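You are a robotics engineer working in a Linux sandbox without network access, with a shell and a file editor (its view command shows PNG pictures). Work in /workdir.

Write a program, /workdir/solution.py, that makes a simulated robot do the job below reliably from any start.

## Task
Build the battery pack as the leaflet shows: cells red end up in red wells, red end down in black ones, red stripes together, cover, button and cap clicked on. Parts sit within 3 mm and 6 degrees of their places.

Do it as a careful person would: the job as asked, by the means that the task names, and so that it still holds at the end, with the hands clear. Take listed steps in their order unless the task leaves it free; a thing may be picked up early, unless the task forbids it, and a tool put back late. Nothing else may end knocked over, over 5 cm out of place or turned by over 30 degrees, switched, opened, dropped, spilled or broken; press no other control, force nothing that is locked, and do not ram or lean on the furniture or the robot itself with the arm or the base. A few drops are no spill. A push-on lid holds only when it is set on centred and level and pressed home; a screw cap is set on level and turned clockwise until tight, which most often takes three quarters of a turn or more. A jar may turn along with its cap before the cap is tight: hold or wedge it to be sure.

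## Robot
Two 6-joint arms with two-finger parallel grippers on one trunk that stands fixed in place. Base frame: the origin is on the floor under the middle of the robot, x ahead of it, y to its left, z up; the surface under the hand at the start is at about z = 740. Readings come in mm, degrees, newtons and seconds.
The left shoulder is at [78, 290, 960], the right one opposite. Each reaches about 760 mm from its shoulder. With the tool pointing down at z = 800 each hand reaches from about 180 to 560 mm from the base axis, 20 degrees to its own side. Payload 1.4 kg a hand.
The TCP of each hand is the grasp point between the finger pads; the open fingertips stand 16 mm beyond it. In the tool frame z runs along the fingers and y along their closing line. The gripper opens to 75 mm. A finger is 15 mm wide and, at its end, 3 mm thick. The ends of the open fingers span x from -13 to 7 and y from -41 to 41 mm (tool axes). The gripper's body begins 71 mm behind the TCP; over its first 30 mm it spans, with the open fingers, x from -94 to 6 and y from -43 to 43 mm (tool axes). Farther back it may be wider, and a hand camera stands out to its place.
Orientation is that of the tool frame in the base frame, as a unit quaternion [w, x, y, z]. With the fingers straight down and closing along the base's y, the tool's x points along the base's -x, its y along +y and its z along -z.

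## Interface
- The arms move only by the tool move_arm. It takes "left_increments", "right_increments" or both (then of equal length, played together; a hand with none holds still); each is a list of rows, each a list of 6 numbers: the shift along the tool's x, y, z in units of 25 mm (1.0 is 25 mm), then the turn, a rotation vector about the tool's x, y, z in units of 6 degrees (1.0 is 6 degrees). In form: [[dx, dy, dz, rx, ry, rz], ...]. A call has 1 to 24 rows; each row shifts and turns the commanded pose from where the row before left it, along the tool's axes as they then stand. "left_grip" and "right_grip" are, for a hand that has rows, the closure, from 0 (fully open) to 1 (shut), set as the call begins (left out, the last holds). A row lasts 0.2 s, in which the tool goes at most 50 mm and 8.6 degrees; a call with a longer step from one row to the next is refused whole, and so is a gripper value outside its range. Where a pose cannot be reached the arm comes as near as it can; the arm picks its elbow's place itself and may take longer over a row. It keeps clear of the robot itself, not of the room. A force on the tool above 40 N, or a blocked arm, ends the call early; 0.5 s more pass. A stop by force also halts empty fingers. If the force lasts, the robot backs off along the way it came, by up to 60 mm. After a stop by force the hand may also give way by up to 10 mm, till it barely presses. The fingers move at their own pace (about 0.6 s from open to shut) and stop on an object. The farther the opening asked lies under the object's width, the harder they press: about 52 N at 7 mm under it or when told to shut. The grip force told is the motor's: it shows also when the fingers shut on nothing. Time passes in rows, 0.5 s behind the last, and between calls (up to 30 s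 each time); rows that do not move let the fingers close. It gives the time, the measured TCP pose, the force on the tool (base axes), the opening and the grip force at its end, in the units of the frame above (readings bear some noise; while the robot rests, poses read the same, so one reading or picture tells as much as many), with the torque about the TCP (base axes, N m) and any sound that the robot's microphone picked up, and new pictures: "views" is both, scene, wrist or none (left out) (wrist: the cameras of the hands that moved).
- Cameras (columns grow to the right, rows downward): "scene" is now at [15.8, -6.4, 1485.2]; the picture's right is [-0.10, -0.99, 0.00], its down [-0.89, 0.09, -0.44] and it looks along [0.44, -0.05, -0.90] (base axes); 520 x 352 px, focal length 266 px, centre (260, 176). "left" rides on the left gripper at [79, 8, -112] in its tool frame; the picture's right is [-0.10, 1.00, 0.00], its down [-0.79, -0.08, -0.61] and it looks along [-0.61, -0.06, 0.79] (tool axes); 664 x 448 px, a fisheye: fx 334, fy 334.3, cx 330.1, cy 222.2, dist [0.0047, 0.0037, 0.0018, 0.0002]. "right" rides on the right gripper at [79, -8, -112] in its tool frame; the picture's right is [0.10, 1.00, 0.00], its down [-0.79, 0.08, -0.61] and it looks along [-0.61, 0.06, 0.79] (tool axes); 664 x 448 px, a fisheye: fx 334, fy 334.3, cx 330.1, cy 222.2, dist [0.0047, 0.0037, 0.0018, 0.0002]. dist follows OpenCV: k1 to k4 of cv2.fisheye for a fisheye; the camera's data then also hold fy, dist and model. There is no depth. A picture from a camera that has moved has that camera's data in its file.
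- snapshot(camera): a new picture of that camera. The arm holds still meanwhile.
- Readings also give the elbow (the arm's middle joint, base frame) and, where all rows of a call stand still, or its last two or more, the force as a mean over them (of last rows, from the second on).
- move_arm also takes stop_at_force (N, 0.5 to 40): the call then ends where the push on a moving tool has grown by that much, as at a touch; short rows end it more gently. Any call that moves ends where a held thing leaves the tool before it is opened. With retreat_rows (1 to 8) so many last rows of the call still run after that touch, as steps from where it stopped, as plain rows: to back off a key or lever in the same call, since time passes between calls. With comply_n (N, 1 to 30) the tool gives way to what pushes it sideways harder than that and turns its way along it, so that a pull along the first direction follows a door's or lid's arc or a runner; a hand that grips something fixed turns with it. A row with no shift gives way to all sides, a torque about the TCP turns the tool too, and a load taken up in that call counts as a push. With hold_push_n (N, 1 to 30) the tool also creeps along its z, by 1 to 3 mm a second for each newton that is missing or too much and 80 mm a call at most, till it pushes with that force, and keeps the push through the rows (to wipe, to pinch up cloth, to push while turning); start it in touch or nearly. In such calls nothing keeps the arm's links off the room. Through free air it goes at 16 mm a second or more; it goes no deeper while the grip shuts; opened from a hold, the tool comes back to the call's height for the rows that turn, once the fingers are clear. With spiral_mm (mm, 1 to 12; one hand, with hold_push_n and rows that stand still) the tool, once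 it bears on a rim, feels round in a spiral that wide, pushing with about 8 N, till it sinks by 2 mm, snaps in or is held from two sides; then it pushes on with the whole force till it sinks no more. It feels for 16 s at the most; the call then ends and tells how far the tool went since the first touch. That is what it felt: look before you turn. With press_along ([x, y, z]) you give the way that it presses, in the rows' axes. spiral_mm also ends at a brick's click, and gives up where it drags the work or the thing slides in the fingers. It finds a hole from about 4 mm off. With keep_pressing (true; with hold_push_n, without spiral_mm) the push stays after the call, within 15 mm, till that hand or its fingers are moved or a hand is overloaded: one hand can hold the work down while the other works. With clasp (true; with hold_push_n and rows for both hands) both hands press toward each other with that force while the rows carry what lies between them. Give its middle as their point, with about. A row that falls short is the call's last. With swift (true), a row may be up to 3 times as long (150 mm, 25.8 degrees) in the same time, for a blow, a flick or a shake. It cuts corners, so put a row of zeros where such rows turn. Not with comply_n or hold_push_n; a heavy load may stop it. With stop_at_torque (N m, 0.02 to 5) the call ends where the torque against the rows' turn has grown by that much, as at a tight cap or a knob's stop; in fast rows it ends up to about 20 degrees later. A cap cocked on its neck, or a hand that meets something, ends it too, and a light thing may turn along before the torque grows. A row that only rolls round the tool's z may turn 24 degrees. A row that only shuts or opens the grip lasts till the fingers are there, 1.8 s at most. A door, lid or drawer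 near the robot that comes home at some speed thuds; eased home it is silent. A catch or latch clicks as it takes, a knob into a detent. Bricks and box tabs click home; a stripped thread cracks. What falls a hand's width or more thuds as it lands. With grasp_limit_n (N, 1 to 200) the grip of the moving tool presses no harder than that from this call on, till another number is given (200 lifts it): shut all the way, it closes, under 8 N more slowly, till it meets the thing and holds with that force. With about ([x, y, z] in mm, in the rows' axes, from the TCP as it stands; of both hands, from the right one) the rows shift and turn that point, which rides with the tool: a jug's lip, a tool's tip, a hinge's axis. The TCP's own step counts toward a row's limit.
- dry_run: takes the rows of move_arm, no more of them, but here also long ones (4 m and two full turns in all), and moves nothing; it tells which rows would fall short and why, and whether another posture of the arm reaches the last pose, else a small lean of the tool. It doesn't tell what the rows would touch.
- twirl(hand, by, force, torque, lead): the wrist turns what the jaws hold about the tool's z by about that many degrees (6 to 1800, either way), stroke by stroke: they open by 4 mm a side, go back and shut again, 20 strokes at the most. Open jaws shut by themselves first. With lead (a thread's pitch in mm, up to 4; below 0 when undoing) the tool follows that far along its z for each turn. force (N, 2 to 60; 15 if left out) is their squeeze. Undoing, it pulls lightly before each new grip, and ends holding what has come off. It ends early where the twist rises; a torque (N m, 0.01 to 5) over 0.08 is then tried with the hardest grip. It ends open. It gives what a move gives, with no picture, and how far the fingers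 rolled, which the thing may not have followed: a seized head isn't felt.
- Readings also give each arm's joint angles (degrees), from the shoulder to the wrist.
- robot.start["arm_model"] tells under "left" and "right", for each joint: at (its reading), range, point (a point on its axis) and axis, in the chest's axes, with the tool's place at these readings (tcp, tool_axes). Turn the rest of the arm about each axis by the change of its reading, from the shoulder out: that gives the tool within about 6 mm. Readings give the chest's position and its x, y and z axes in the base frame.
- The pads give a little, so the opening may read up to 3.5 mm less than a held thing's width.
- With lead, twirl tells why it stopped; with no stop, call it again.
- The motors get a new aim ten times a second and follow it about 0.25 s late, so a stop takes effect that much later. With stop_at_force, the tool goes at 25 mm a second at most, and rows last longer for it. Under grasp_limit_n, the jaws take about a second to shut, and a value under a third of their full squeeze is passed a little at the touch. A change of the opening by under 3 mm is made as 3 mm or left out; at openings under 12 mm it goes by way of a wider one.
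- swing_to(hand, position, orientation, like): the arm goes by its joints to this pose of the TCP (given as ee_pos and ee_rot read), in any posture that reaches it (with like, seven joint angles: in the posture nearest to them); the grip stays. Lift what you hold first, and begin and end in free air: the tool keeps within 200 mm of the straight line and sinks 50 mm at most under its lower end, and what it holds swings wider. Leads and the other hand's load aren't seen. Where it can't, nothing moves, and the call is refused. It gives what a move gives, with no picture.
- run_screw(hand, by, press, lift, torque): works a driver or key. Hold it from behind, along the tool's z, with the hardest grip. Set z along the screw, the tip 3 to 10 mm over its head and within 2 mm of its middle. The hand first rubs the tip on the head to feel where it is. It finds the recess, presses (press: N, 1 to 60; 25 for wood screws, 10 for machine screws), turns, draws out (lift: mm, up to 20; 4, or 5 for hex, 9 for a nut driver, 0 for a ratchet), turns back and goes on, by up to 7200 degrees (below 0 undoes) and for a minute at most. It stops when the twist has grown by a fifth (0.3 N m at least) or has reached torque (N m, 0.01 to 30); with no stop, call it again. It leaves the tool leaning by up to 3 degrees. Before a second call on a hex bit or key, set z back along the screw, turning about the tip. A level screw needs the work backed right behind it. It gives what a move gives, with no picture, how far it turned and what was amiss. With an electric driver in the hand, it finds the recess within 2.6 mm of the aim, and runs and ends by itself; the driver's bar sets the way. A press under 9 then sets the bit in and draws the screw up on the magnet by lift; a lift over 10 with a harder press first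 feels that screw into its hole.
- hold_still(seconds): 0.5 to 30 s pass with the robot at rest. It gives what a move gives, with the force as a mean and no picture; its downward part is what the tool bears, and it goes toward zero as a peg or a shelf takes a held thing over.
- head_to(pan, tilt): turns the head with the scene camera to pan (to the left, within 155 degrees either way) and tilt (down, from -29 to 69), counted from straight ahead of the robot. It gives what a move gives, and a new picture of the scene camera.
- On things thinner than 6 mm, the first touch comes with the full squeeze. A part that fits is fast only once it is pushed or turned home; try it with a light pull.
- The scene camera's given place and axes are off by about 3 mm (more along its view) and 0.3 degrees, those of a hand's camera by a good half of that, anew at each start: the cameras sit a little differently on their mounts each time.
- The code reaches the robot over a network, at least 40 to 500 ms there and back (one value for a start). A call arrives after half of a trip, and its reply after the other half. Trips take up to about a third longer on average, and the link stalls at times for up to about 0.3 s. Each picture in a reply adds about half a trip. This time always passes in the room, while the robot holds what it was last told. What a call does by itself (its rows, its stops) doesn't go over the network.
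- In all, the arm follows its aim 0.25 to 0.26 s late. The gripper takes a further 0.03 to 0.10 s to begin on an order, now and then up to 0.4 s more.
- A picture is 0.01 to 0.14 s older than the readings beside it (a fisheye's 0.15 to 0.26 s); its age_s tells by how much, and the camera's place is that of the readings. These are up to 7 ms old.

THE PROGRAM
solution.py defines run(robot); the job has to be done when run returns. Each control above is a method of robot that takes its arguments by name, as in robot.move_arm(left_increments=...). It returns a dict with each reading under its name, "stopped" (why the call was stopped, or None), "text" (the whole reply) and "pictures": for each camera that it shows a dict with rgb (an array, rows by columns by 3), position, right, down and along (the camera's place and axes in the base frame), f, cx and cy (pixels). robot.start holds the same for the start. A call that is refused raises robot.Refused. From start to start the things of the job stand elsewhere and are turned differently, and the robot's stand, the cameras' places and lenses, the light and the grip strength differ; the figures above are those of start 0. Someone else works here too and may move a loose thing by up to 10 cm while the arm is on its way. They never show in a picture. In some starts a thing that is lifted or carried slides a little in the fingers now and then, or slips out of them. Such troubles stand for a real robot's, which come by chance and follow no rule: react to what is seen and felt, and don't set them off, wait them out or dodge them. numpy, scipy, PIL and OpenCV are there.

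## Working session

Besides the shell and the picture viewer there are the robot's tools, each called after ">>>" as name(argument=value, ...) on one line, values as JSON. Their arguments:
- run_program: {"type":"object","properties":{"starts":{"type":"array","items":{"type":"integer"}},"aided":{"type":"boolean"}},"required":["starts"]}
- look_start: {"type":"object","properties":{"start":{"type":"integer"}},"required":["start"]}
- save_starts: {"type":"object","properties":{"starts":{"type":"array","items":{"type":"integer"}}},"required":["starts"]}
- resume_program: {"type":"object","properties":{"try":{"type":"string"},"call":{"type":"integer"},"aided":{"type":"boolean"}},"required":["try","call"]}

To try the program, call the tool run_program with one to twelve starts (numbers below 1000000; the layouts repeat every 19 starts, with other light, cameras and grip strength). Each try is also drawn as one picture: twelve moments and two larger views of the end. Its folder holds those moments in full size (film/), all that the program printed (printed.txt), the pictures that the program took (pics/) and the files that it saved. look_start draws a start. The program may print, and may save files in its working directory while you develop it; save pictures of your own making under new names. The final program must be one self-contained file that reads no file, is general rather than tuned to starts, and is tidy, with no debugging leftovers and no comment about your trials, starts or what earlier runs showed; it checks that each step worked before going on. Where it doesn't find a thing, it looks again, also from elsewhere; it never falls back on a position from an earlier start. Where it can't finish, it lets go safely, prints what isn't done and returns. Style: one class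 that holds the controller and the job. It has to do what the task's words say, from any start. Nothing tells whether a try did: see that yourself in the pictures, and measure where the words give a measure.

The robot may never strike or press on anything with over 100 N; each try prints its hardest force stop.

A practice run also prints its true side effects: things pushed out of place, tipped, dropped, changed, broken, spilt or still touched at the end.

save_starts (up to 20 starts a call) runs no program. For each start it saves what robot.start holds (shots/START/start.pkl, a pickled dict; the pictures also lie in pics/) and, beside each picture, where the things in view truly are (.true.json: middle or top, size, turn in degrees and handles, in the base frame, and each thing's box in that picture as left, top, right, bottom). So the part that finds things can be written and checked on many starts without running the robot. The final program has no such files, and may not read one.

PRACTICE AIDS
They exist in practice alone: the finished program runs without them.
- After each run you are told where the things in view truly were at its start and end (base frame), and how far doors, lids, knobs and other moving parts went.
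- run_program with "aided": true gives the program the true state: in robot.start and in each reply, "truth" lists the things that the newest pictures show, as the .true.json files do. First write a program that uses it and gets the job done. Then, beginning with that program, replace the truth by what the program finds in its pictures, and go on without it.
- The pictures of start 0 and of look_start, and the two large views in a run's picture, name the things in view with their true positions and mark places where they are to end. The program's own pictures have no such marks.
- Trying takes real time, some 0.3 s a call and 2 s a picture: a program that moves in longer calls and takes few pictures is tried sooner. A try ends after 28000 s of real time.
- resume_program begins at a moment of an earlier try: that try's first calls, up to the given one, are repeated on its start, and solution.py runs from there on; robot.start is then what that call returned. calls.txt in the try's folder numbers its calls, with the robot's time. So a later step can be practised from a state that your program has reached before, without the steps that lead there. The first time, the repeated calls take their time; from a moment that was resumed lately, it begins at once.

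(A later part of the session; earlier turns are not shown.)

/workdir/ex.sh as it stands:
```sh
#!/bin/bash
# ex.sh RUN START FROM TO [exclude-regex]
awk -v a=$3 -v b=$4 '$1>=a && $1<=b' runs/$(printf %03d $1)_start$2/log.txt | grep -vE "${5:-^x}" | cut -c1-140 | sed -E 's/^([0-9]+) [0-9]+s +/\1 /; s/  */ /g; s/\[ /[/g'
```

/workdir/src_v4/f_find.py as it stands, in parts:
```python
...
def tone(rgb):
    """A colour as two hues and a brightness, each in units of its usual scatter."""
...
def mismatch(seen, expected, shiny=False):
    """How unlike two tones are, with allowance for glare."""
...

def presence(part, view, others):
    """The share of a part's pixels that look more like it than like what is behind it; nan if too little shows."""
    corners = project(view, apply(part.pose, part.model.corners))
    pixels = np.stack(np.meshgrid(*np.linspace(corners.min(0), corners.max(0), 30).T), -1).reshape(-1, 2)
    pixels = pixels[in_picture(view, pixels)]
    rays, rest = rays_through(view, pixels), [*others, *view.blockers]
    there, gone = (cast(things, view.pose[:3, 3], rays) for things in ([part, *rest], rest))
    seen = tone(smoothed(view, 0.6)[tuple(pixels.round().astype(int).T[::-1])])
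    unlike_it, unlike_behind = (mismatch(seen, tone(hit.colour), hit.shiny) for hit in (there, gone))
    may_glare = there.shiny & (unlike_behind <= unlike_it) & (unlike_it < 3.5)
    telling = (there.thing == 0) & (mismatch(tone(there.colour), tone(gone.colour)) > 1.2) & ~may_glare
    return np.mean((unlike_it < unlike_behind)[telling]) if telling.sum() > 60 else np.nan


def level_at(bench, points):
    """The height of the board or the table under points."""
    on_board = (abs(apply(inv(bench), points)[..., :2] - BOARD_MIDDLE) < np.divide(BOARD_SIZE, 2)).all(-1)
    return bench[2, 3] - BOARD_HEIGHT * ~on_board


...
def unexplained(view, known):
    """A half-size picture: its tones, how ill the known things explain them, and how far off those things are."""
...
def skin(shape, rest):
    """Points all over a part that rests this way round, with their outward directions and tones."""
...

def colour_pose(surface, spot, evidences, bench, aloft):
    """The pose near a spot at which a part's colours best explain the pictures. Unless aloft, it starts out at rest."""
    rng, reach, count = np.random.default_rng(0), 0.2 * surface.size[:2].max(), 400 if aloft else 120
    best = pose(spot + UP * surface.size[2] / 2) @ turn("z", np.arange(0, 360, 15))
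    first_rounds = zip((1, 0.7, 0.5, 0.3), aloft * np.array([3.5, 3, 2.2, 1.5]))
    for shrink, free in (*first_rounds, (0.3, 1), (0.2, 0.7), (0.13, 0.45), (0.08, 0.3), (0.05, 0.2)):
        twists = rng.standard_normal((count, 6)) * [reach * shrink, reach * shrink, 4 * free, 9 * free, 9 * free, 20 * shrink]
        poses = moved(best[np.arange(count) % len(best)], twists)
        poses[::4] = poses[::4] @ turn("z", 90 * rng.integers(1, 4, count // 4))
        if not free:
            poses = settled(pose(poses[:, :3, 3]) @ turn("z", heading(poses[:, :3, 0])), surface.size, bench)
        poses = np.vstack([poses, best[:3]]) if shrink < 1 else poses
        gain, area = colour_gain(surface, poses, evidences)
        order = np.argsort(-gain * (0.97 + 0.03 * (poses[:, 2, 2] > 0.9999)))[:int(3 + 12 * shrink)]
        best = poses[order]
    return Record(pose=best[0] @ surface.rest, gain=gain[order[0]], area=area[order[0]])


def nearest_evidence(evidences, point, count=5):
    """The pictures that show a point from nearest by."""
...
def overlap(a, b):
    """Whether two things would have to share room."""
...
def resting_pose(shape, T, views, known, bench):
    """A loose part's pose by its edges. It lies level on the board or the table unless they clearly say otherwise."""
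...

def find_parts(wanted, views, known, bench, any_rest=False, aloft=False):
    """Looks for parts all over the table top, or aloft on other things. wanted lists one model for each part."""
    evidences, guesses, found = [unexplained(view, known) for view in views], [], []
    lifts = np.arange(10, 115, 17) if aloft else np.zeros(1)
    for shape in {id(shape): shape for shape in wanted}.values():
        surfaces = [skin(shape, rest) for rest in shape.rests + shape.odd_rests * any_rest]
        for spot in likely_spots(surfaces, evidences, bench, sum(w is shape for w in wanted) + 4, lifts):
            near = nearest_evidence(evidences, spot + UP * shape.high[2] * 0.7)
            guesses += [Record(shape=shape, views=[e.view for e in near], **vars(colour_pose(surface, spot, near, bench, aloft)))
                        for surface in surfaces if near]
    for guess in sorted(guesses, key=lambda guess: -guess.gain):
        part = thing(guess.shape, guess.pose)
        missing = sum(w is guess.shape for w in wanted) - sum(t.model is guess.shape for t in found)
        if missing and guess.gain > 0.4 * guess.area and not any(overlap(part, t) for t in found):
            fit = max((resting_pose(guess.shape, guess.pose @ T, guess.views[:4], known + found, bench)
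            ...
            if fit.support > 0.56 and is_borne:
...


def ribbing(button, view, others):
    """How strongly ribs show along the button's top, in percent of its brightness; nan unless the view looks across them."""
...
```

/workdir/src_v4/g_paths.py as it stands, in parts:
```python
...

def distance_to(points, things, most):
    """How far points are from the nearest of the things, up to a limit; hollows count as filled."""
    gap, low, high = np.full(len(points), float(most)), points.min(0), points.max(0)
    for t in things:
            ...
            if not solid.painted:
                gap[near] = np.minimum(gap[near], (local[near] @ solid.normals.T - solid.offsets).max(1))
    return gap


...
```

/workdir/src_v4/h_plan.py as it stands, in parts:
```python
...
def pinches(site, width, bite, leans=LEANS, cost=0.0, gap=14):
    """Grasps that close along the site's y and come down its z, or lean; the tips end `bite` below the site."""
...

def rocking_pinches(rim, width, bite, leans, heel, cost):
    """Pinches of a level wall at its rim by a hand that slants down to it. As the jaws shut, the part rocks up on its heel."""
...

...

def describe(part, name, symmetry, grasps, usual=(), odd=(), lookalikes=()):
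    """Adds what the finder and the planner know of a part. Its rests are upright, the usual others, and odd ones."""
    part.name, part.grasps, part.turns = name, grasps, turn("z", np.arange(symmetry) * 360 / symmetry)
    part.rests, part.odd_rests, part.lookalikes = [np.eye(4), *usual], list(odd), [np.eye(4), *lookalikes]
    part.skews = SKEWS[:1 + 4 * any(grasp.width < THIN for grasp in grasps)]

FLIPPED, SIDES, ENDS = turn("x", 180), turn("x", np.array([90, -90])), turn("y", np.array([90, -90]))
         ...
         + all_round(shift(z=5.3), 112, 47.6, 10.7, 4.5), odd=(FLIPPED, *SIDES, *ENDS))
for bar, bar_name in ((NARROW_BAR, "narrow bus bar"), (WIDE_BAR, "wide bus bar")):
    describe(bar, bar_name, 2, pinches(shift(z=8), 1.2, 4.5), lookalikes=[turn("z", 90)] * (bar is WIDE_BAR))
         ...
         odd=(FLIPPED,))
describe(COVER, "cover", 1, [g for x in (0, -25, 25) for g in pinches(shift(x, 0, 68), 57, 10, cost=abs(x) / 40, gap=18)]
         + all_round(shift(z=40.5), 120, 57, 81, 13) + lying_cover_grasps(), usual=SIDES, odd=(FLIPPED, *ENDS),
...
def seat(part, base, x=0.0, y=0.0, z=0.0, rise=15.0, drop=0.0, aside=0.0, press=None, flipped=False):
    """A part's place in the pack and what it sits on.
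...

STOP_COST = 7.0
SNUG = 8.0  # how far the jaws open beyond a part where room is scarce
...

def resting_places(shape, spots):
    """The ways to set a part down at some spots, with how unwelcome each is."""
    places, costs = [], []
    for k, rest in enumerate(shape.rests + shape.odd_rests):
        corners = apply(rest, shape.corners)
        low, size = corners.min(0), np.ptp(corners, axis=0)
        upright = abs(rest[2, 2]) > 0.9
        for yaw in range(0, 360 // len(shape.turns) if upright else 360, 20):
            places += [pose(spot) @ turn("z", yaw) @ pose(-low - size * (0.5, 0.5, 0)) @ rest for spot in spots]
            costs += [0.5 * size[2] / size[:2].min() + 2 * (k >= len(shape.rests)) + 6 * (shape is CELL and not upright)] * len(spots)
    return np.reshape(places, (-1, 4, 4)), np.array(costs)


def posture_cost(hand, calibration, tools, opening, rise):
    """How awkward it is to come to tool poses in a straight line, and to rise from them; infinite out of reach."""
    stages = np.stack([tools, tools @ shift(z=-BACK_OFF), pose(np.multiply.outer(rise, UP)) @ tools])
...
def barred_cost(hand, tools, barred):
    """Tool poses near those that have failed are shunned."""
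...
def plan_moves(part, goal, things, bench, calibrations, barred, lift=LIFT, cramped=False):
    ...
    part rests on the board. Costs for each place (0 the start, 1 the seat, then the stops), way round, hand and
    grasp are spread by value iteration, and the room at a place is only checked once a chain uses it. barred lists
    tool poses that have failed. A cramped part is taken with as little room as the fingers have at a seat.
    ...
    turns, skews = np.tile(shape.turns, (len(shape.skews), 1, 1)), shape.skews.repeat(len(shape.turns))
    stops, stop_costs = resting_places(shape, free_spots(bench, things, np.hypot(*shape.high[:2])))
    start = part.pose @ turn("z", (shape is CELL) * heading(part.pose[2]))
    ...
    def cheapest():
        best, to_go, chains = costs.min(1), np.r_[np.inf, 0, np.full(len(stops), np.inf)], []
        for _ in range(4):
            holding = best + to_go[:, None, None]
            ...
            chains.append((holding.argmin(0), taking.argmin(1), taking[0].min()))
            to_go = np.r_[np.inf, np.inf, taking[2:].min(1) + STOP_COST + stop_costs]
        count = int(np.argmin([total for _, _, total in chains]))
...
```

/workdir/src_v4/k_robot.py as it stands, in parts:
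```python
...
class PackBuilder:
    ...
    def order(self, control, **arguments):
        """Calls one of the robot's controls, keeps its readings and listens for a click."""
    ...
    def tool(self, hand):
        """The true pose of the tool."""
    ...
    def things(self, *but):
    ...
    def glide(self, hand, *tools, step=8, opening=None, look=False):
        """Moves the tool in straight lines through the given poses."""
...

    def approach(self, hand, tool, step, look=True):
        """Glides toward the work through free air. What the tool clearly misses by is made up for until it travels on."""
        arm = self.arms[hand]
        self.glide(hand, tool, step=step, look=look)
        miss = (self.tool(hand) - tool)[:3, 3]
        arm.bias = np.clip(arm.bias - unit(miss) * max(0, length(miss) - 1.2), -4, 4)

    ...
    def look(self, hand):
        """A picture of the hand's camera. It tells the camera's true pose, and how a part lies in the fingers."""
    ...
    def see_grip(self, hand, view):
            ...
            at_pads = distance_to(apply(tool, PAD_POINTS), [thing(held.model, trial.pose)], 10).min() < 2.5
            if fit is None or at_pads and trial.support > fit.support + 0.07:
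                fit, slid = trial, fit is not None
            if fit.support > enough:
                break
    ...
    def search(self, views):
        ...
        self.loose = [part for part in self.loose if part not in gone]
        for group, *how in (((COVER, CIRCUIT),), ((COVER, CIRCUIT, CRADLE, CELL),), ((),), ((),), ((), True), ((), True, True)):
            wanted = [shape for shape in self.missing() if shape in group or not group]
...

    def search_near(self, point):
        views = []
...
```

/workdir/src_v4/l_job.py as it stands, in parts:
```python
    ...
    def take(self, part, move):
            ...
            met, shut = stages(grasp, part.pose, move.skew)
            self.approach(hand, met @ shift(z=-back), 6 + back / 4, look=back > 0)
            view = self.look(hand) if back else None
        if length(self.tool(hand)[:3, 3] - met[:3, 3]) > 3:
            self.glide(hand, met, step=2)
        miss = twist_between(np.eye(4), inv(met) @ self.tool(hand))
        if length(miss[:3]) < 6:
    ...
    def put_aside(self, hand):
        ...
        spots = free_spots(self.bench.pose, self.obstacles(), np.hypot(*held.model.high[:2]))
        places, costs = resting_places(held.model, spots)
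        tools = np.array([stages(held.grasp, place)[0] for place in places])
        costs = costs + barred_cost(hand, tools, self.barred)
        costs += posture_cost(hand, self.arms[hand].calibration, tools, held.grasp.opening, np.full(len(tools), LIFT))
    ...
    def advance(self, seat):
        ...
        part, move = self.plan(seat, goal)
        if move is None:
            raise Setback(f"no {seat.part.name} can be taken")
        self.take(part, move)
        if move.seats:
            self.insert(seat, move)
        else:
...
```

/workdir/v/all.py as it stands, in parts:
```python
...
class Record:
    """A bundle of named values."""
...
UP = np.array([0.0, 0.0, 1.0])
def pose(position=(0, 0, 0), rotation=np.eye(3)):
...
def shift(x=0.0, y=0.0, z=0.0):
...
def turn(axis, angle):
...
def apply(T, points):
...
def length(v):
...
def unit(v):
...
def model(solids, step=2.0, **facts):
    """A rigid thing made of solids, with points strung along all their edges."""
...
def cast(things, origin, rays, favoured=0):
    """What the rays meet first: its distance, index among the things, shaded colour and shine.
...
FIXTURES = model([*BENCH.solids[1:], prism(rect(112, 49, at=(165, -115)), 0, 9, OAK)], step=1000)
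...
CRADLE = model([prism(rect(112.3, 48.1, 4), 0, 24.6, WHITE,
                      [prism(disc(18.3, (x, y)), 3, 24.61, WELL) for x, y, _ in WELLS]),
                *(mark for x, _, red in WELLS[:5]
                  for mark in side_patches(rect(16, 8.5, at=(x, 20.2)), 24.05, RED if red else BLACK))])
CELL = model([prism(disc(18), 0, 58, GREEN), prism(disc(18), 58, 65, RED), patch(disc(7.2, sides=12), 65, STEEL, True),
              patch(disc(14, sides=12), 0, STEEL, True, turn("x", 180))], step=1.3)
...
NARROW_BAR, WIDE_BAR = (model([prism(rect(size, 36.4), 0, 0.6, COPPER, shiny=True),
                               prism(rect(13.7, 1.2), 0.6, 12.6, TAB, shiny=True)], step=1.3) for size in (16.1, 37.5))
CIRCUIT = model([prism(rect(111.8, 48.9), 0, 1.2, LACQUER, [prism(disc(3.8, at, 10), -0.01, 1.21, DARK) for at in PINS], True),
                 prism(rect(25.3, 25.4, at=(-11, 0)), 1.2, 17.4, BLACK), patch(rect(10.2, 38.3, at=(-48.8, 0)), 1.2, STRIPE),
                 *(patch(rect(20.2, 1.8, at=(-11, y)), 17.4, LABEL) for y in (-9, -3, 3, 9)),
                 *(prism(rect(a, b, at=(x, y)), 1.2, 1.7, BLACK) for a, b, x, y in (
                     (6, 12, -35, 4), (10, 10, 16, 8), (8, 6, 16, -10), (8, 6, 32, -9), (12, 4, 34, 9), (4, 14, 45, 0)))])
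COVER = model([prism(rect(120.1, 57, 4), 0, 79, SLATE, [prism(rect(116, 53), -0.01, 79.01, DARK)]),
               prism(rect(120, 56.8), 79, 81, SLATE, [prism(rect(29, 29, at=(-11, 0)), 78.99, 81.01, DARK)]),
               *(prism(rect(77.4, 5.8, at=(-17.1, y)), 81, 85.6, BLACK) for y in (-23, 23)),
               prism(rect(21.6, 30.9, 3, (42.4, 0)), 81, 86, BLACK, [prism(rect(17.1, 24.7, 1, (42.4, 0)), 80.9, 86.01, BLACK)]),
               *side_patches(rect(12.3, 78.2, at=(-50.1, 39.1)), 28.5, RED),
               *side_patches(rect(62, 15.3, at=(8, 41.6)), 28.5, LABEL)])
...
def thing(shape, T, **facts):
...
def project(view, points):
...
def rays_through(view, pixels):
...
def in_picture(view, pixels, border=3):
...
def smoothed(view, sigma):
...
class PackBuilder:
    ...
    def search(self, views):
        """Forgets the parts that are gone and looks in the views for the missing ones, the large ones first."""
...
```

View /workdir/v/a.png

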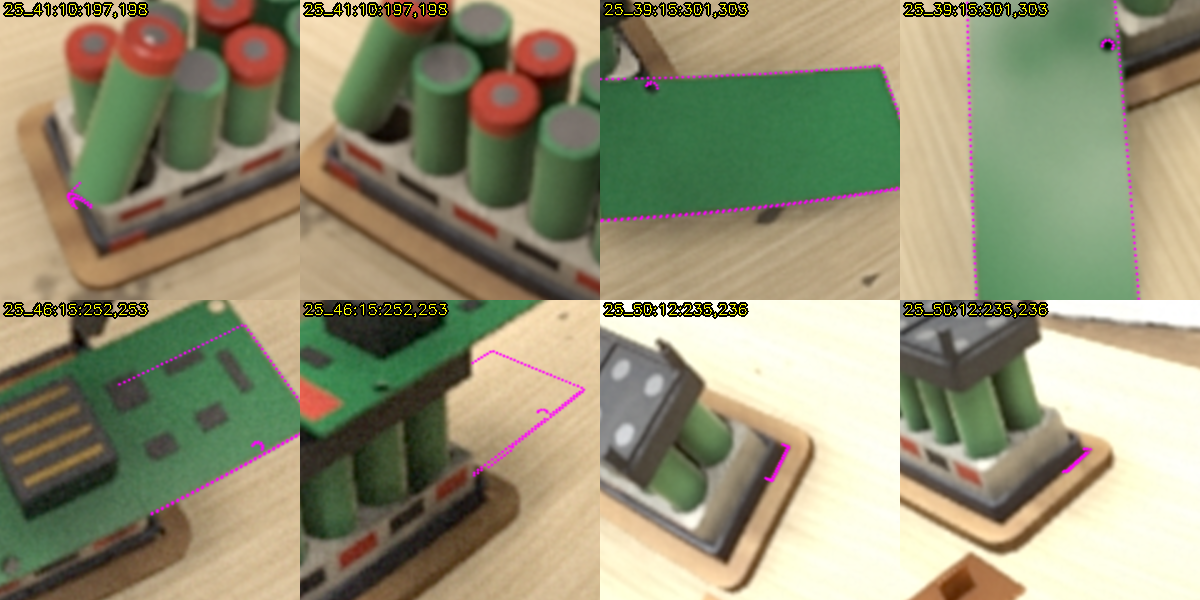

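```bash
cd /workdir; python - <<'EOF'
import glob,re,numpy as np,collections
H=collections.defaultdict(list); sl=collections.Counter(); nl=collections.Counter()
for f in glob.glob('runs/01[67]_*/log.txt')+glob.glob('runs/025_*/log.txt'):
    name=None; last=None
    for l in open(f):
        if '== seat' in l: name=l.split(None,5)[5].strip()
        m=re.search(r'lower (\w+) height (\S+)',l)
        if m: nl[name,m[1]]+=1; last=float(m[2]) if m[1]=='True' else None
        if m and m[1]=='True': H[name].append(last)
        if 'SLID' in l: sl[name]+=1
for k,v in H.items(): print(k,len(v),np.percentile(v,[0,5,50,90,95,99,100]).round(1),'fails',nl[k,'False'],'slid',sl[k])
EOF
./ex.sh 25 40 378 394 "glide|look"; ./ex.sh 25 44 229 237 "refit" | cut -c1-110;  ./ex.sh 25 51 366 390 "glide|look|ribs" | cut -c1-120
```

```text
cradle 28 [-0.3 -0.2  0.1  1.   1.4  1.7  1.8] fails 2 slid 0
cell 282 [-0.4  7.2 10.2 12.5 13.8 15.7 16.2] fails 65 slid 75
contact carrier 27 [-1.1 -1.  -0.4  0.2  0.3  1.6  2.1] fails 1 slid 0
narrow bus bar 26 [-1.5 -1.2  0.2  1.2  1.3  1.4  1.4] fails 47 slid 1
wide bus bar 49 [-1.5 -1.   0.3  1.   1.2  1.4  1.4] fails 37 slid 5
circuit board 22 [-0.3 -0.1  0.4  0.8  1.1  1.1  1.1] fails 0 slid 0
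cover 23 [1.3 1.4 1.7 2.6 3.  3.1 3.1] fails 1 slid 6
button 35 [-4.  -1.4  0.3  1.8  2.4  2.6  2.7] fails 44 slid 20
cap 20 [0.8 0.9 1.1 1.3 1.4 1.9 2. ] fails 1 slid 0
378 push 4 N moved [-1. -1.1 -3.5 0.2 0.4 -0.2] F [1 0 0]
379 lower True height 0.7 off [-0.2 2. ]
380 push 15 N moved [-0.4 1.1 -0.2 -0. -0.3 0. ] F [2 1 2]
381 push 24 N moved [1.1 -1.3 0.4 -0.6 0.8 -0. ] F [2 4 3]
382 STOPPED move_arm stopped in row 12 (right hand): the arm was blocked (hand on something outside); the commanded pose is now the me
383 push 30 N moved [0.1 0.4 0.9 0.3 -0.2 -0.1] F [-2 -3 -1]
385 jaws 24.1 -> 24.6, 0 N
386 refit COVER 0.83/663/0.97 [-0.1 -0.1 0.1 -0.1 -0. -0.2] 
386 refit BUTTON 0.78/110/0.92 [-0.2 0.1 0.9 0.5 -1. -1.4] 
386 sits True [0.1 0.3 0.9 0.5 -1. -1.2] pack [nan nan nan nan nan nan nan nan nan nan nan nan nan nan nan nan nan 97.]
386 PRESS ON
390 push 15 N moved [1.1 2.9 -0.2 -0.2 0.5 0.2] F [-4 2 0]
391 push 24 N moved [1.1 1.4 -0.2 -0.3 0.5 0.1] F [-4 0 1]
392 push 30 N moved [1.4 0. -0.3 -0.6 0.4 -0.3] F [0 0 2]
393 SETBACK the button did not click
229 glide miss [0.1 -1. -0.9] F [-2 -1 0]
229 look r 0.68/416 jump [0.6 -0.7 -0.6] held 0.63 [-0.2 0.2 -0.7 -0.2 -0.4 0.2]
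230 glide miss [1.2 1.6 4.3] F [1 -1 3]
230 look r 0.64/450 jump [-1. -1.9 0.3] held 0.82 [-0.3 0.1 -0.1 -0.1 0.7 0.2]
230 lower False height 1.4 off [-0.6 0.3]
231 push 4 N moved [1.2 -2.5 -0.6 0.2 0.8 -0.4] F [3 2 3]
232 glide miss [-0.7 -1.8 -5. ] F [4 2 -2]
233 glide miss [0.8 -0.1 -1.6] F [1 1 -1]
233 look r 0.53/439 jump [0.7 2.4 -0.2] held 0.76 [-1.1 -0. 0.7 0.5 0.1 0.1]
234 glide miss [0.7 1.8 4. ] F [-1 -1 1]
234 look r 0.68/443 jump [-0.8 -0.2 0.4] held 0.83 [-0.7 0.1 0.5 0.1 0.8 -0.1]
234 lower True height 1.3 off [-1.3 -0. ]
236 jaws 9.2 -> 8.7, 0 N
237 glide miss [1.5 0.8 1.3] F [2 2 0]
237 look r 0.72/526 jump [-1.4 1. -0.1] 
237 sits True [-0. 2. 0.8 -0.1 1.9 -0.3] pack [nan nan 100. nan nan nan nan 96. nan nan nan nan 92. 99.]
237 == seat 14 wide bus bar
237 SETBACK no wide bus bar can be taken
237 SETBACK no wide bus bar can be taken
237 SETBACK no wide bus bar can be taken
237 SETBACK no wide bus bar can be taken
237 SETBACK no wide bus bar can be taken
237 SETBACK no wide bus bar can be taken
237 SETBACK no wide bus bar can be taken
237 SETBACK no wide bus bar can be taken
237 SETBACK no wide bus bar can be taken
237 SETBACK no wide bus bar can be taken
237 SETBACK no wide bus bar can be taken
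237 SETBACK no wide bus bar can be taken
237 SETBACK the wide bus bar could not be put in its place
366 push 15 N moved [-0.6 -0.1 0.8 0. 0. -0.1] F [0 -1 1]
367 push 24 N moved [-0.1 -0.2 -0.1 -0. -0. 0.1] F [-1 -2 2]
368 push 30 N moved [-0.3 0.1 0.4 0. -0.1 -0.3] F [5 0 2]
370 jaws 31.9 -> 31.8, 0 N
371 refit COVER 0.79/540/0.97 [-0. -0.2 -0.1 -0. 0. 0. ] 
371 refit BUTTON 0.52/139/0.41 [0. -0.5 3.9 1.4 -1.7 1.5] NOT SHOWN
372 refit COVER 0.81/750/0.91 [-0.1 0.2 0.1 0. 0.1 -0. ] 
372 refit BUTTON 0.58/238/0.98 [0. -1.9 0.2 15.4 -3.6 -9.4] 
372 sits False [0.4 -1.9 0.2 15.4 -3.6 -9.4] pack [nan nan nan nan nan nan nan nan nan nan nan nan nan nan nan nan nan 9
372 SETBACK the button does not sit in its place
373 refit BUTTON 0.76/120/0.85 [-0.8 -0.6 2.7 4.2 -0.1 1.4] 
373 TOP [-0.1 -0.9 -0.3]
373 TAKE button right grasp 82 w 23.9 skew 0 seats False cost 17.5 [37.4 1.4 110.5]
374 refit BUTTON 0.69/87/0.85 [0.4 1.2 1.2 -6.5 0.9 -1. ] 
375 refit BUTTON 0.60/87/0.76 [0. 0.7 0.1 -1.9 0.3 -0.3] 
377 jaws 0.0 -> 22.9, 54 N
378 SET DOWN [290.8 -72.2 0. ] [0. 0. 1.]
386 jaws 37.9 -> 37.7, 0 N
387 STOP SHORT ['right hand out of reach, approached as far as the arm can: row 6 (row 6: joint 4 at its end (1 is at th
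389 refit BUTTON 0.28/128/0.28 [1.2 -2. -0.2 0.1 0.3 1.1] NOT SHOWN
389 SETBACK the button did not stay as it was set down
```

```bash
cd /workdir && cat > ed.py <<'EOF'
def sub(f,a,b):
    f='/workdir/src/'+f; s=open(f).read(); assert s.count(a)==1,(f,a,s.count(a)); open(f,'w').write(s.replace(a,b))
def cut(f,a,b,new):
    f='/workdir/src/'+f; s=open(f).read(); i=s.index(a); j=s.index(b,i+1) if b else len(s); open(f,'w').write(s[:i]+new+s[j:])
EOF
python - <<'EOF'
from ed import *
# 1 bias
sub('k_robot.py','arm.bias - unit(miss) * max(0, length(miss) - 1.2), -4, 4)','arm.bias - 0.6 * unit(miss) * max(0, length(miss) - 1.2), -3, 3)')
sub('k_robot.py','''    def approach(self, hand, tool, step, look=True):
        """Glides toward the work through free air. What the tool clearly misses by is made up for until it travels on."""
        arm = self.arms[hand]
        self.glide(hand, tool, step=step, look=look)
''','''    def approach(self, hand, tool, step):
        """Glides toward the work through free air. What the tool clearly misses by is made up for until it travels on."""
        arm = self.arms[hand]
        self.glide(hand, tool, step=step, look=True)
''')
sub('l_job.py','''            self.approach(hand, met @ shift(z=-back), 6 + back / 4, look=back > 0)
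            view = self.look(hand) if back else None
        if length(self.tool(hand)[:3, 3] - met[:3, 3]) > 3:
            self.glide(hand, met, step=2)
''','''            if back:
                self.approach(hand, met @ shift(z=-back), 11)
                view = self.look(hand)
        for step, leeway in ((6, 0), (2, 3), (2, 4.5)):
            if length(self.tool(hand)[:3, 3] - met[:3, 3]) > leeway:
                self.glide(hand, met, step=step)
''')
# 2 finder
sub('g_paths.py','''def distance_to(points, things, most):
    """How far points are from the nearest of the things, up to a limit; hollows count as filled."""
''','''def distance_to(points, things, most, filled=True):
    """How far points are from the nearest of the things, up to a limit; their hollows may count as filled."""
''')
sub('g_paths.py','''                gap[near] = np.minimum(gap[near], (local[near] @ solid.normals.T - solid.offsets).max(1))
''','''                outside, *in_holes = ((local[near] @ s.normals.T - s.offsets).max(1) for s in (solid, *solid.holes * (not filled)))
                gap[near] = np.minimum(gap[near], np.max([outside, *np.negative(in_holes)], 0))
''')
cut('f_find.py','def find_parts','def ribbing','''def is_sound(part, fit, things):
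    """Whether a fit shows a part clearly, and in a pose in which it rests on the other things without sinking into them."""
    inner = 0.8 * part.model.points + 0.2 * part.model.middle
    gap, inner_gap = (distance_to(apply(part.pose, points), things, 10, False) for points in (part.model.points, inner))
    return fit.support > 0.56 and fit.count > 40 and gap.min() < 5 and np.mean(inner_gap < -1.5) < 0.08


def find_parts(wanted, views, known, bench, thorough=False):
    """Looks for parts all over the table top; if thorough, in odd poses and on top of other things, too.

    wanted lists one model for each part.
    """
    evidences, guesses, found = [unexplained(view, known) for view in views], [], []

    def refine(guess):
        fit = max((resting_pose(guess.model, guess.pose @ T, guess.views[:4], known + found, bench)
                   for T in guess.model.lookalikes), key=lambda fit: fit.support)
        guess.pose, guess.gain = fit.pose, guess.gain * fit.support ** 3
        return is_sound(guess, fit, [*known, *found, thing(FIXTURES, bench)])

    for shape in {id(shape): shape for shape in wanted}.values():
        surfaces, some = [skin(shape, rest) for rest in shape.rests + shape.odd_rests * thorough], []
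        for aloft in (False, True)[:1 + thorough]:
            lifts = np.arange(10, 115, 17) if aloft else np.zeros(1)
            for spot in likely_spots(surfaces, evidences, bench, sum(w is shape for w in wanted) + 4, lifts):
                near = nearest_evidence(evidences, spot + UP * shape.high[2] * 0.7)
                some += [colour_guess(shape, surface, spot, near, bench, aloft) for surface in surfaces if near]
        some = sorted((guess for guess in some if guess.gain > 0.4 * guess.area), key=lambda guess: -guess.gain)
        guesses += list(filter(refine, some[:14])) if thorough else some
    for guess in sorted(guesses, key=lambda guess: -guess.gain):
        missing = sum(w is guess.model for w in wanted) - sum(t.model is guess.model for t in found)
        if missing and not any(overlap(guess, t) for t in found) and refine(guess):
            found.append(thing(guess.model, guess.pose))
    return found


''')
sub('f_find.py','def colour_pose(surface, spot, evidences, bench, aloft):','def colour_guess(shape, surface, spot, evidences, bench, aloft):')
sub('f_find.py','    return Record(pose=best[0] @ surface.rest, gain=gain[order[0]], area=area[order[0]])','    return thing(shape, best[0] @ surface.rest, gain=gain[order[0]], area=area[order[0]], views=[e.view for e in evidences])')
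cut('k_robot.py','        for group, *how in','    def search_near','''        for group in ((COVER, CIRCUIT), (COVER, CIRCUIT, CRADLE, CELL), (), (), None):
            wanted = [shape for shape in self.missing() if not group or shape in group]
            if wanted and (group is None or len(self.missing()) > 3):
                self.loose += find_parts(wanted, views, self.things(), self.bench.pose, thorough=group is None)

''')
# 3 no plan
sub('l_job.py','''        if move is None:
''','''        if move is None:
            for part in [t for t in self.loose if t.model is seat.part]:
                self.focus, self.barred = part.pose[:3, 3], self.barred[1:]
                self.loose.remove(part)
''')
# 4 sprawls and tipping
sub('h_plan.py','''usual=(), odd=(), lookalikes=()):
    """Adds what the finder and the planner know of a part. Its rests are upright, the usual others, and odd ones."""
''','''usual=(), odd=(), tipping=(), lookalikes=()):
    """Adds what the finder and the planner know of a part.

    It rests upright, in the usual other ways, or in odd ones; let go in a tipping pose, it falls upright.
    """
''')
sub('h_plan.py','''    part.rests, part.odd_rests, part.lookalikes = [np.eye(4), *usual], list(odd), [np.eye(4), *lookalikes]
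''','''    part.rests, part.odd_rests, part.tipping = [np.eye(4), *usual], list(odd), list(tipping)
    part.lookalikes = [np.eye(4), *lookalikes]
''')
cut('h_plan.py','for bar, bar_name in','describe(COVER','''for bar, bar_name, on_end in ((NARROW_BAR, "narrow bus bar", 95.7), (WIDE_BAR, "wide bus bar", 135)):
    describe(bar, bar_name, 2, pinches(shift(z=8), 1.2, 4.5) + edge_pinches(*np.ptp(bar.corners, axis=0)[:2], 0.6, 12)
             + edge_pinches(*np.ptp(bar.corners, axis=0)[1::-1], 0.6, 12, turn("z", 90)),
             odd=(turn("x", 147), turn("y", on_end)), tipping=[turn(axis, angle) for axis in "xy" for angle in (35, 50, 62)],
             lookalikes=[turn("z", 90)] * (bar is WIDE_BAR))
describe(CIRCUIT, "circuit board", 1, [g for a in (0, 90) for g in pinches(shift(-11, 0, 11.5) @ turn("z", a), 25.3, 5.5)]
         + edge_pinches(111.8, 48.9, 1.2, 12), odd=(FLIPPED, turn("y", 164)), tipping=turn("y", np.array([-70, -55, 55, 70])))
''')
sub('h_plan.py','def rocking_pinches(','''def edge_pinches(long, width, thick, cost, frame=np.eye(4)):
    """Grasps of a plate that lies upside down: across its width, at either end."""
    ends = [frame @ turn("z", side) @ shift(long / 2 - inset, 0, thick / 2) @ turn("y", 180 - lean)
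            for side in (0, 180) for lean, inset in ((15, 7), (35, 6), (52, 5), (68, 5), (85, 6))]
    return [grasp for end in ends for grasp in pinches(end, width, 3, (0,), cost)]


def rocking_pinches(''')
cut('h_plan.py','def resting_places','def posture_cost','''def resting_places(shape, spots):
    """The ways to set a part down at some spots, how unwelcome each is, and whether the part tips upright there."""
    places, costs, tips = [], [], []
    for k, rest in enumerate(shape.rests + shape.odd_rests + shape.tipping):
        corners = apply(rest, shape.corners)
        low, size = corners.min(0), np.ptp(corners, axis=0)
        upright = abs(rest[2, 2]) > 0.99
        for yaw in range(0, 360 // len(shape.turns) if upright else 360, 20):
            places += [pose(spot) @ turn("z", yaw) @ pose(-low - size * (0.5, 0.5, 0)) @ rest for spot in spots]
            costs += [0.5 * size[2] / size[:2].min() + 2 * (k >= len(shape.rests)) + 6 * (shape is CELL and not upright)] * len(spots)
            tips += [k >= len(shape.rests + shape.odd_rests)] * len(spots)
    return np.reshape(places, (-1, 4, 4)), np.array(costs), np.array(tips, bool)


''')
sub('h_plan.py','    stops, stop_costs = resting_places(','    stops, stop_costs, tips = resting_places(')
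sub('h_plan.py','''        best, to_go, chains = costs.min(1), np.r_[np.inf, 0, np.full(len(stops), np.inf)], []
''','''        best, to_go, chains = costs.min(1), np.r_[np.inf, 0, np.where(tips & (start[2, 2] < 0.3), TIP_COST + stop_costs, np.inf)], []
''')
sub('h_plan.py','''taking[2:].min(1) + STOP_COST + stop_costs]''','''np.where(tips, np.inf, taking[2:].min(1) + STOP_COST + stop_costs)]''')
sub('h_plan.py','STOP_COST = 7.0','STOP_COST, TIP_COST = 7.0, 25.0')
sub('h_plan.py','''    grasp are spread by value iteration, and the room''','''    grasp are spread by value iteration, and the room''')
sub('l_job.py','''        places, costs = resting_places(held.model, spots)
''','''        places, costs, tips = resting_places(held.model, spots)
''')
sub('l_job.py','costs = costs + barred_cost(hand, tools, self.barred)','costs = costs + TIP_COST * tips + barred_cost(hand, tools, self.barred)')
# 5 colour arbitration
cut('f_find.py','def presence','def level_at','''def presence(part, view, others, rival=()):
    """The share of a part's pixels that look more like it than like a rival or what is behind; nan if too few can tell."""
    corners = project(view, np.vstack([apply(t.pose, t.model.corners) for t in (part, *rival)]))
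    pixels = np.stack(np.meshgrid(*np.linspace(corners.min(0), corners.max(0), 45 if rival else 30).T), -1).reshape(-1, 2)
    pixels = pixels[in_picture(view, pixels)]
    rays, rest = rays_through(view, pixels), [*others, *view.blockers]
    there, gone = (cast([*some, *rest], view.pose[:3, 3], rays, len(rival)) for some in ([part], rival))
    seen = tone(smoothed(view, 0.6)[tuple(pixels.round().astype(int).T[::-1])])
    unlike_it, unlike_behind = (mismatch(seen, tone(hit.colour), hit.shiny) for hit in (there, gone))
    may_glare = there.shiny & (unlike_behind <= unlike_it) & (unlike_it < 3.5)
    telling = (mismatch(tone(there.colour), tone(gone.colour)) > 1.2) & ~may_glare
    return np.mean((unlike_it < unlike_behind)[telling]) if telling.sum() > 60 else np.nan


''')
sub('k_robot.py','''            if fit is None or at_pads and trial.support > fit.support + 0.07:
                fit, slid = trial, fit is not None
''','''            if fit is None or at_pads and trial.support > fit.support + 0.07 and not presence(
                    thing(held.model, trial.pose), view, others, [thing(held.model, fit.pose)]) < 0.5:
                fit, slid = trial, fit is not None
''')
EOF
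python off.py 25_41:10:197,198 25_39:15:301,303 25_46:15:252,253 25_50:12:235,236 25_44:13:221,222
```

```text
25_41:10:197,198 cell [424.8  37.1 806.8] z axis [  8.7 -34.3  93.5] x [97.  24.2 -0.1] sup 0.71 11s
  plan ('left', 5, np.True_, np.float64(2.5))
25_39:15:301,303 circuit board [327.2 -28.9 766.1] z axis [ 10.3  25.2 -96.2] x [-30.2 -91.4 -27.1] sup 0.84 13s
  plan None
25_46:15:252,253 circuit board [368.7   8.2 854.2] z axis [ -0.8   0.5 100. ] x [   0.4 -100.     0.5] sup 0.83 9s
  plan ('left', 6, np.True_, np.float64(1.1))
25_50:12:235,236 narrow bus bar [345.3 226.6 769.7] z axis [ -5.5 -99.8  -2.3] x [98.7 -5.8 15.1] sup 0.80 6s
  plan ('left', 43, np.False_, np.float64(42.2))
25_44:13:221,222 wide bus bar [ 504.2 -334.5  749.5] z axis [-42.5 -55.1 -71.8] x [ 43.2  57.3 -69.6] sup 0.86 14s
  plan ('right', 0, np.True_, np.float64(15.0))
```

View /workdir/v/a.png

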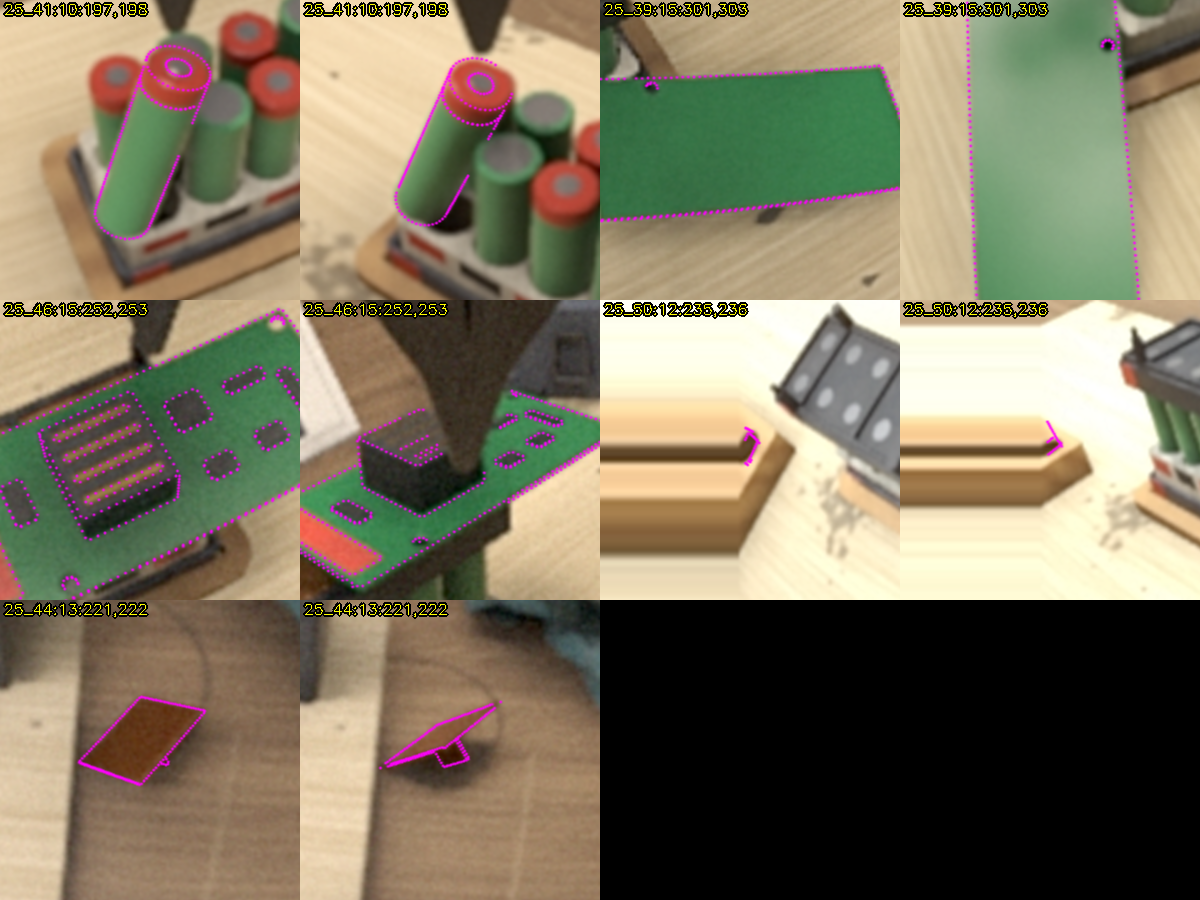

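```bash
cd /workdir && wc -l src/*.py && ls
```

```text
    97 src/a_geom.py
   125 src/b_solid.py
    85 src/c_parts.py
   205 src/d_vision.py
   106 src/e_arm.py
   287 src/f_find.py
   150 src/g_paths.py
   328 src/h_plan.py
   338 src/k_robot.py
   274 src/l_job.py
  1995 total
004_start12_V.pkl
004_start12_W.pkl
004_start5_V.pkl
004_start5_W.pkl
W.pkl
__pycache__
ba.py
body.py
body2.py
body3.py
build.sh
cal.py
cal2.py
crop.py
crops.py
dev
dg.py
dims.json
dims.py
ed.py
em.py
ex.sh
explib.py
fing.py
ft.py
fv.py
gv.py
jl.py
joint.py
kin.py
lag.py
lag2.py
leaf.py
lg.sh
lib.py
m.py
meas.py
off.py
par.sh
pd.py
pics
pl.py
pl2.py
pt.py
rect.py
res.sh
rib.py
runs
rv.py
sb.sh
shots
solution.py
src
src_v1
src_v2
src_v3
src_v4
st.py
start0
t.py
t1.py
t2.py
t3.py
t4.py
top.py
top2.py
tri.py
truth.py
v
```

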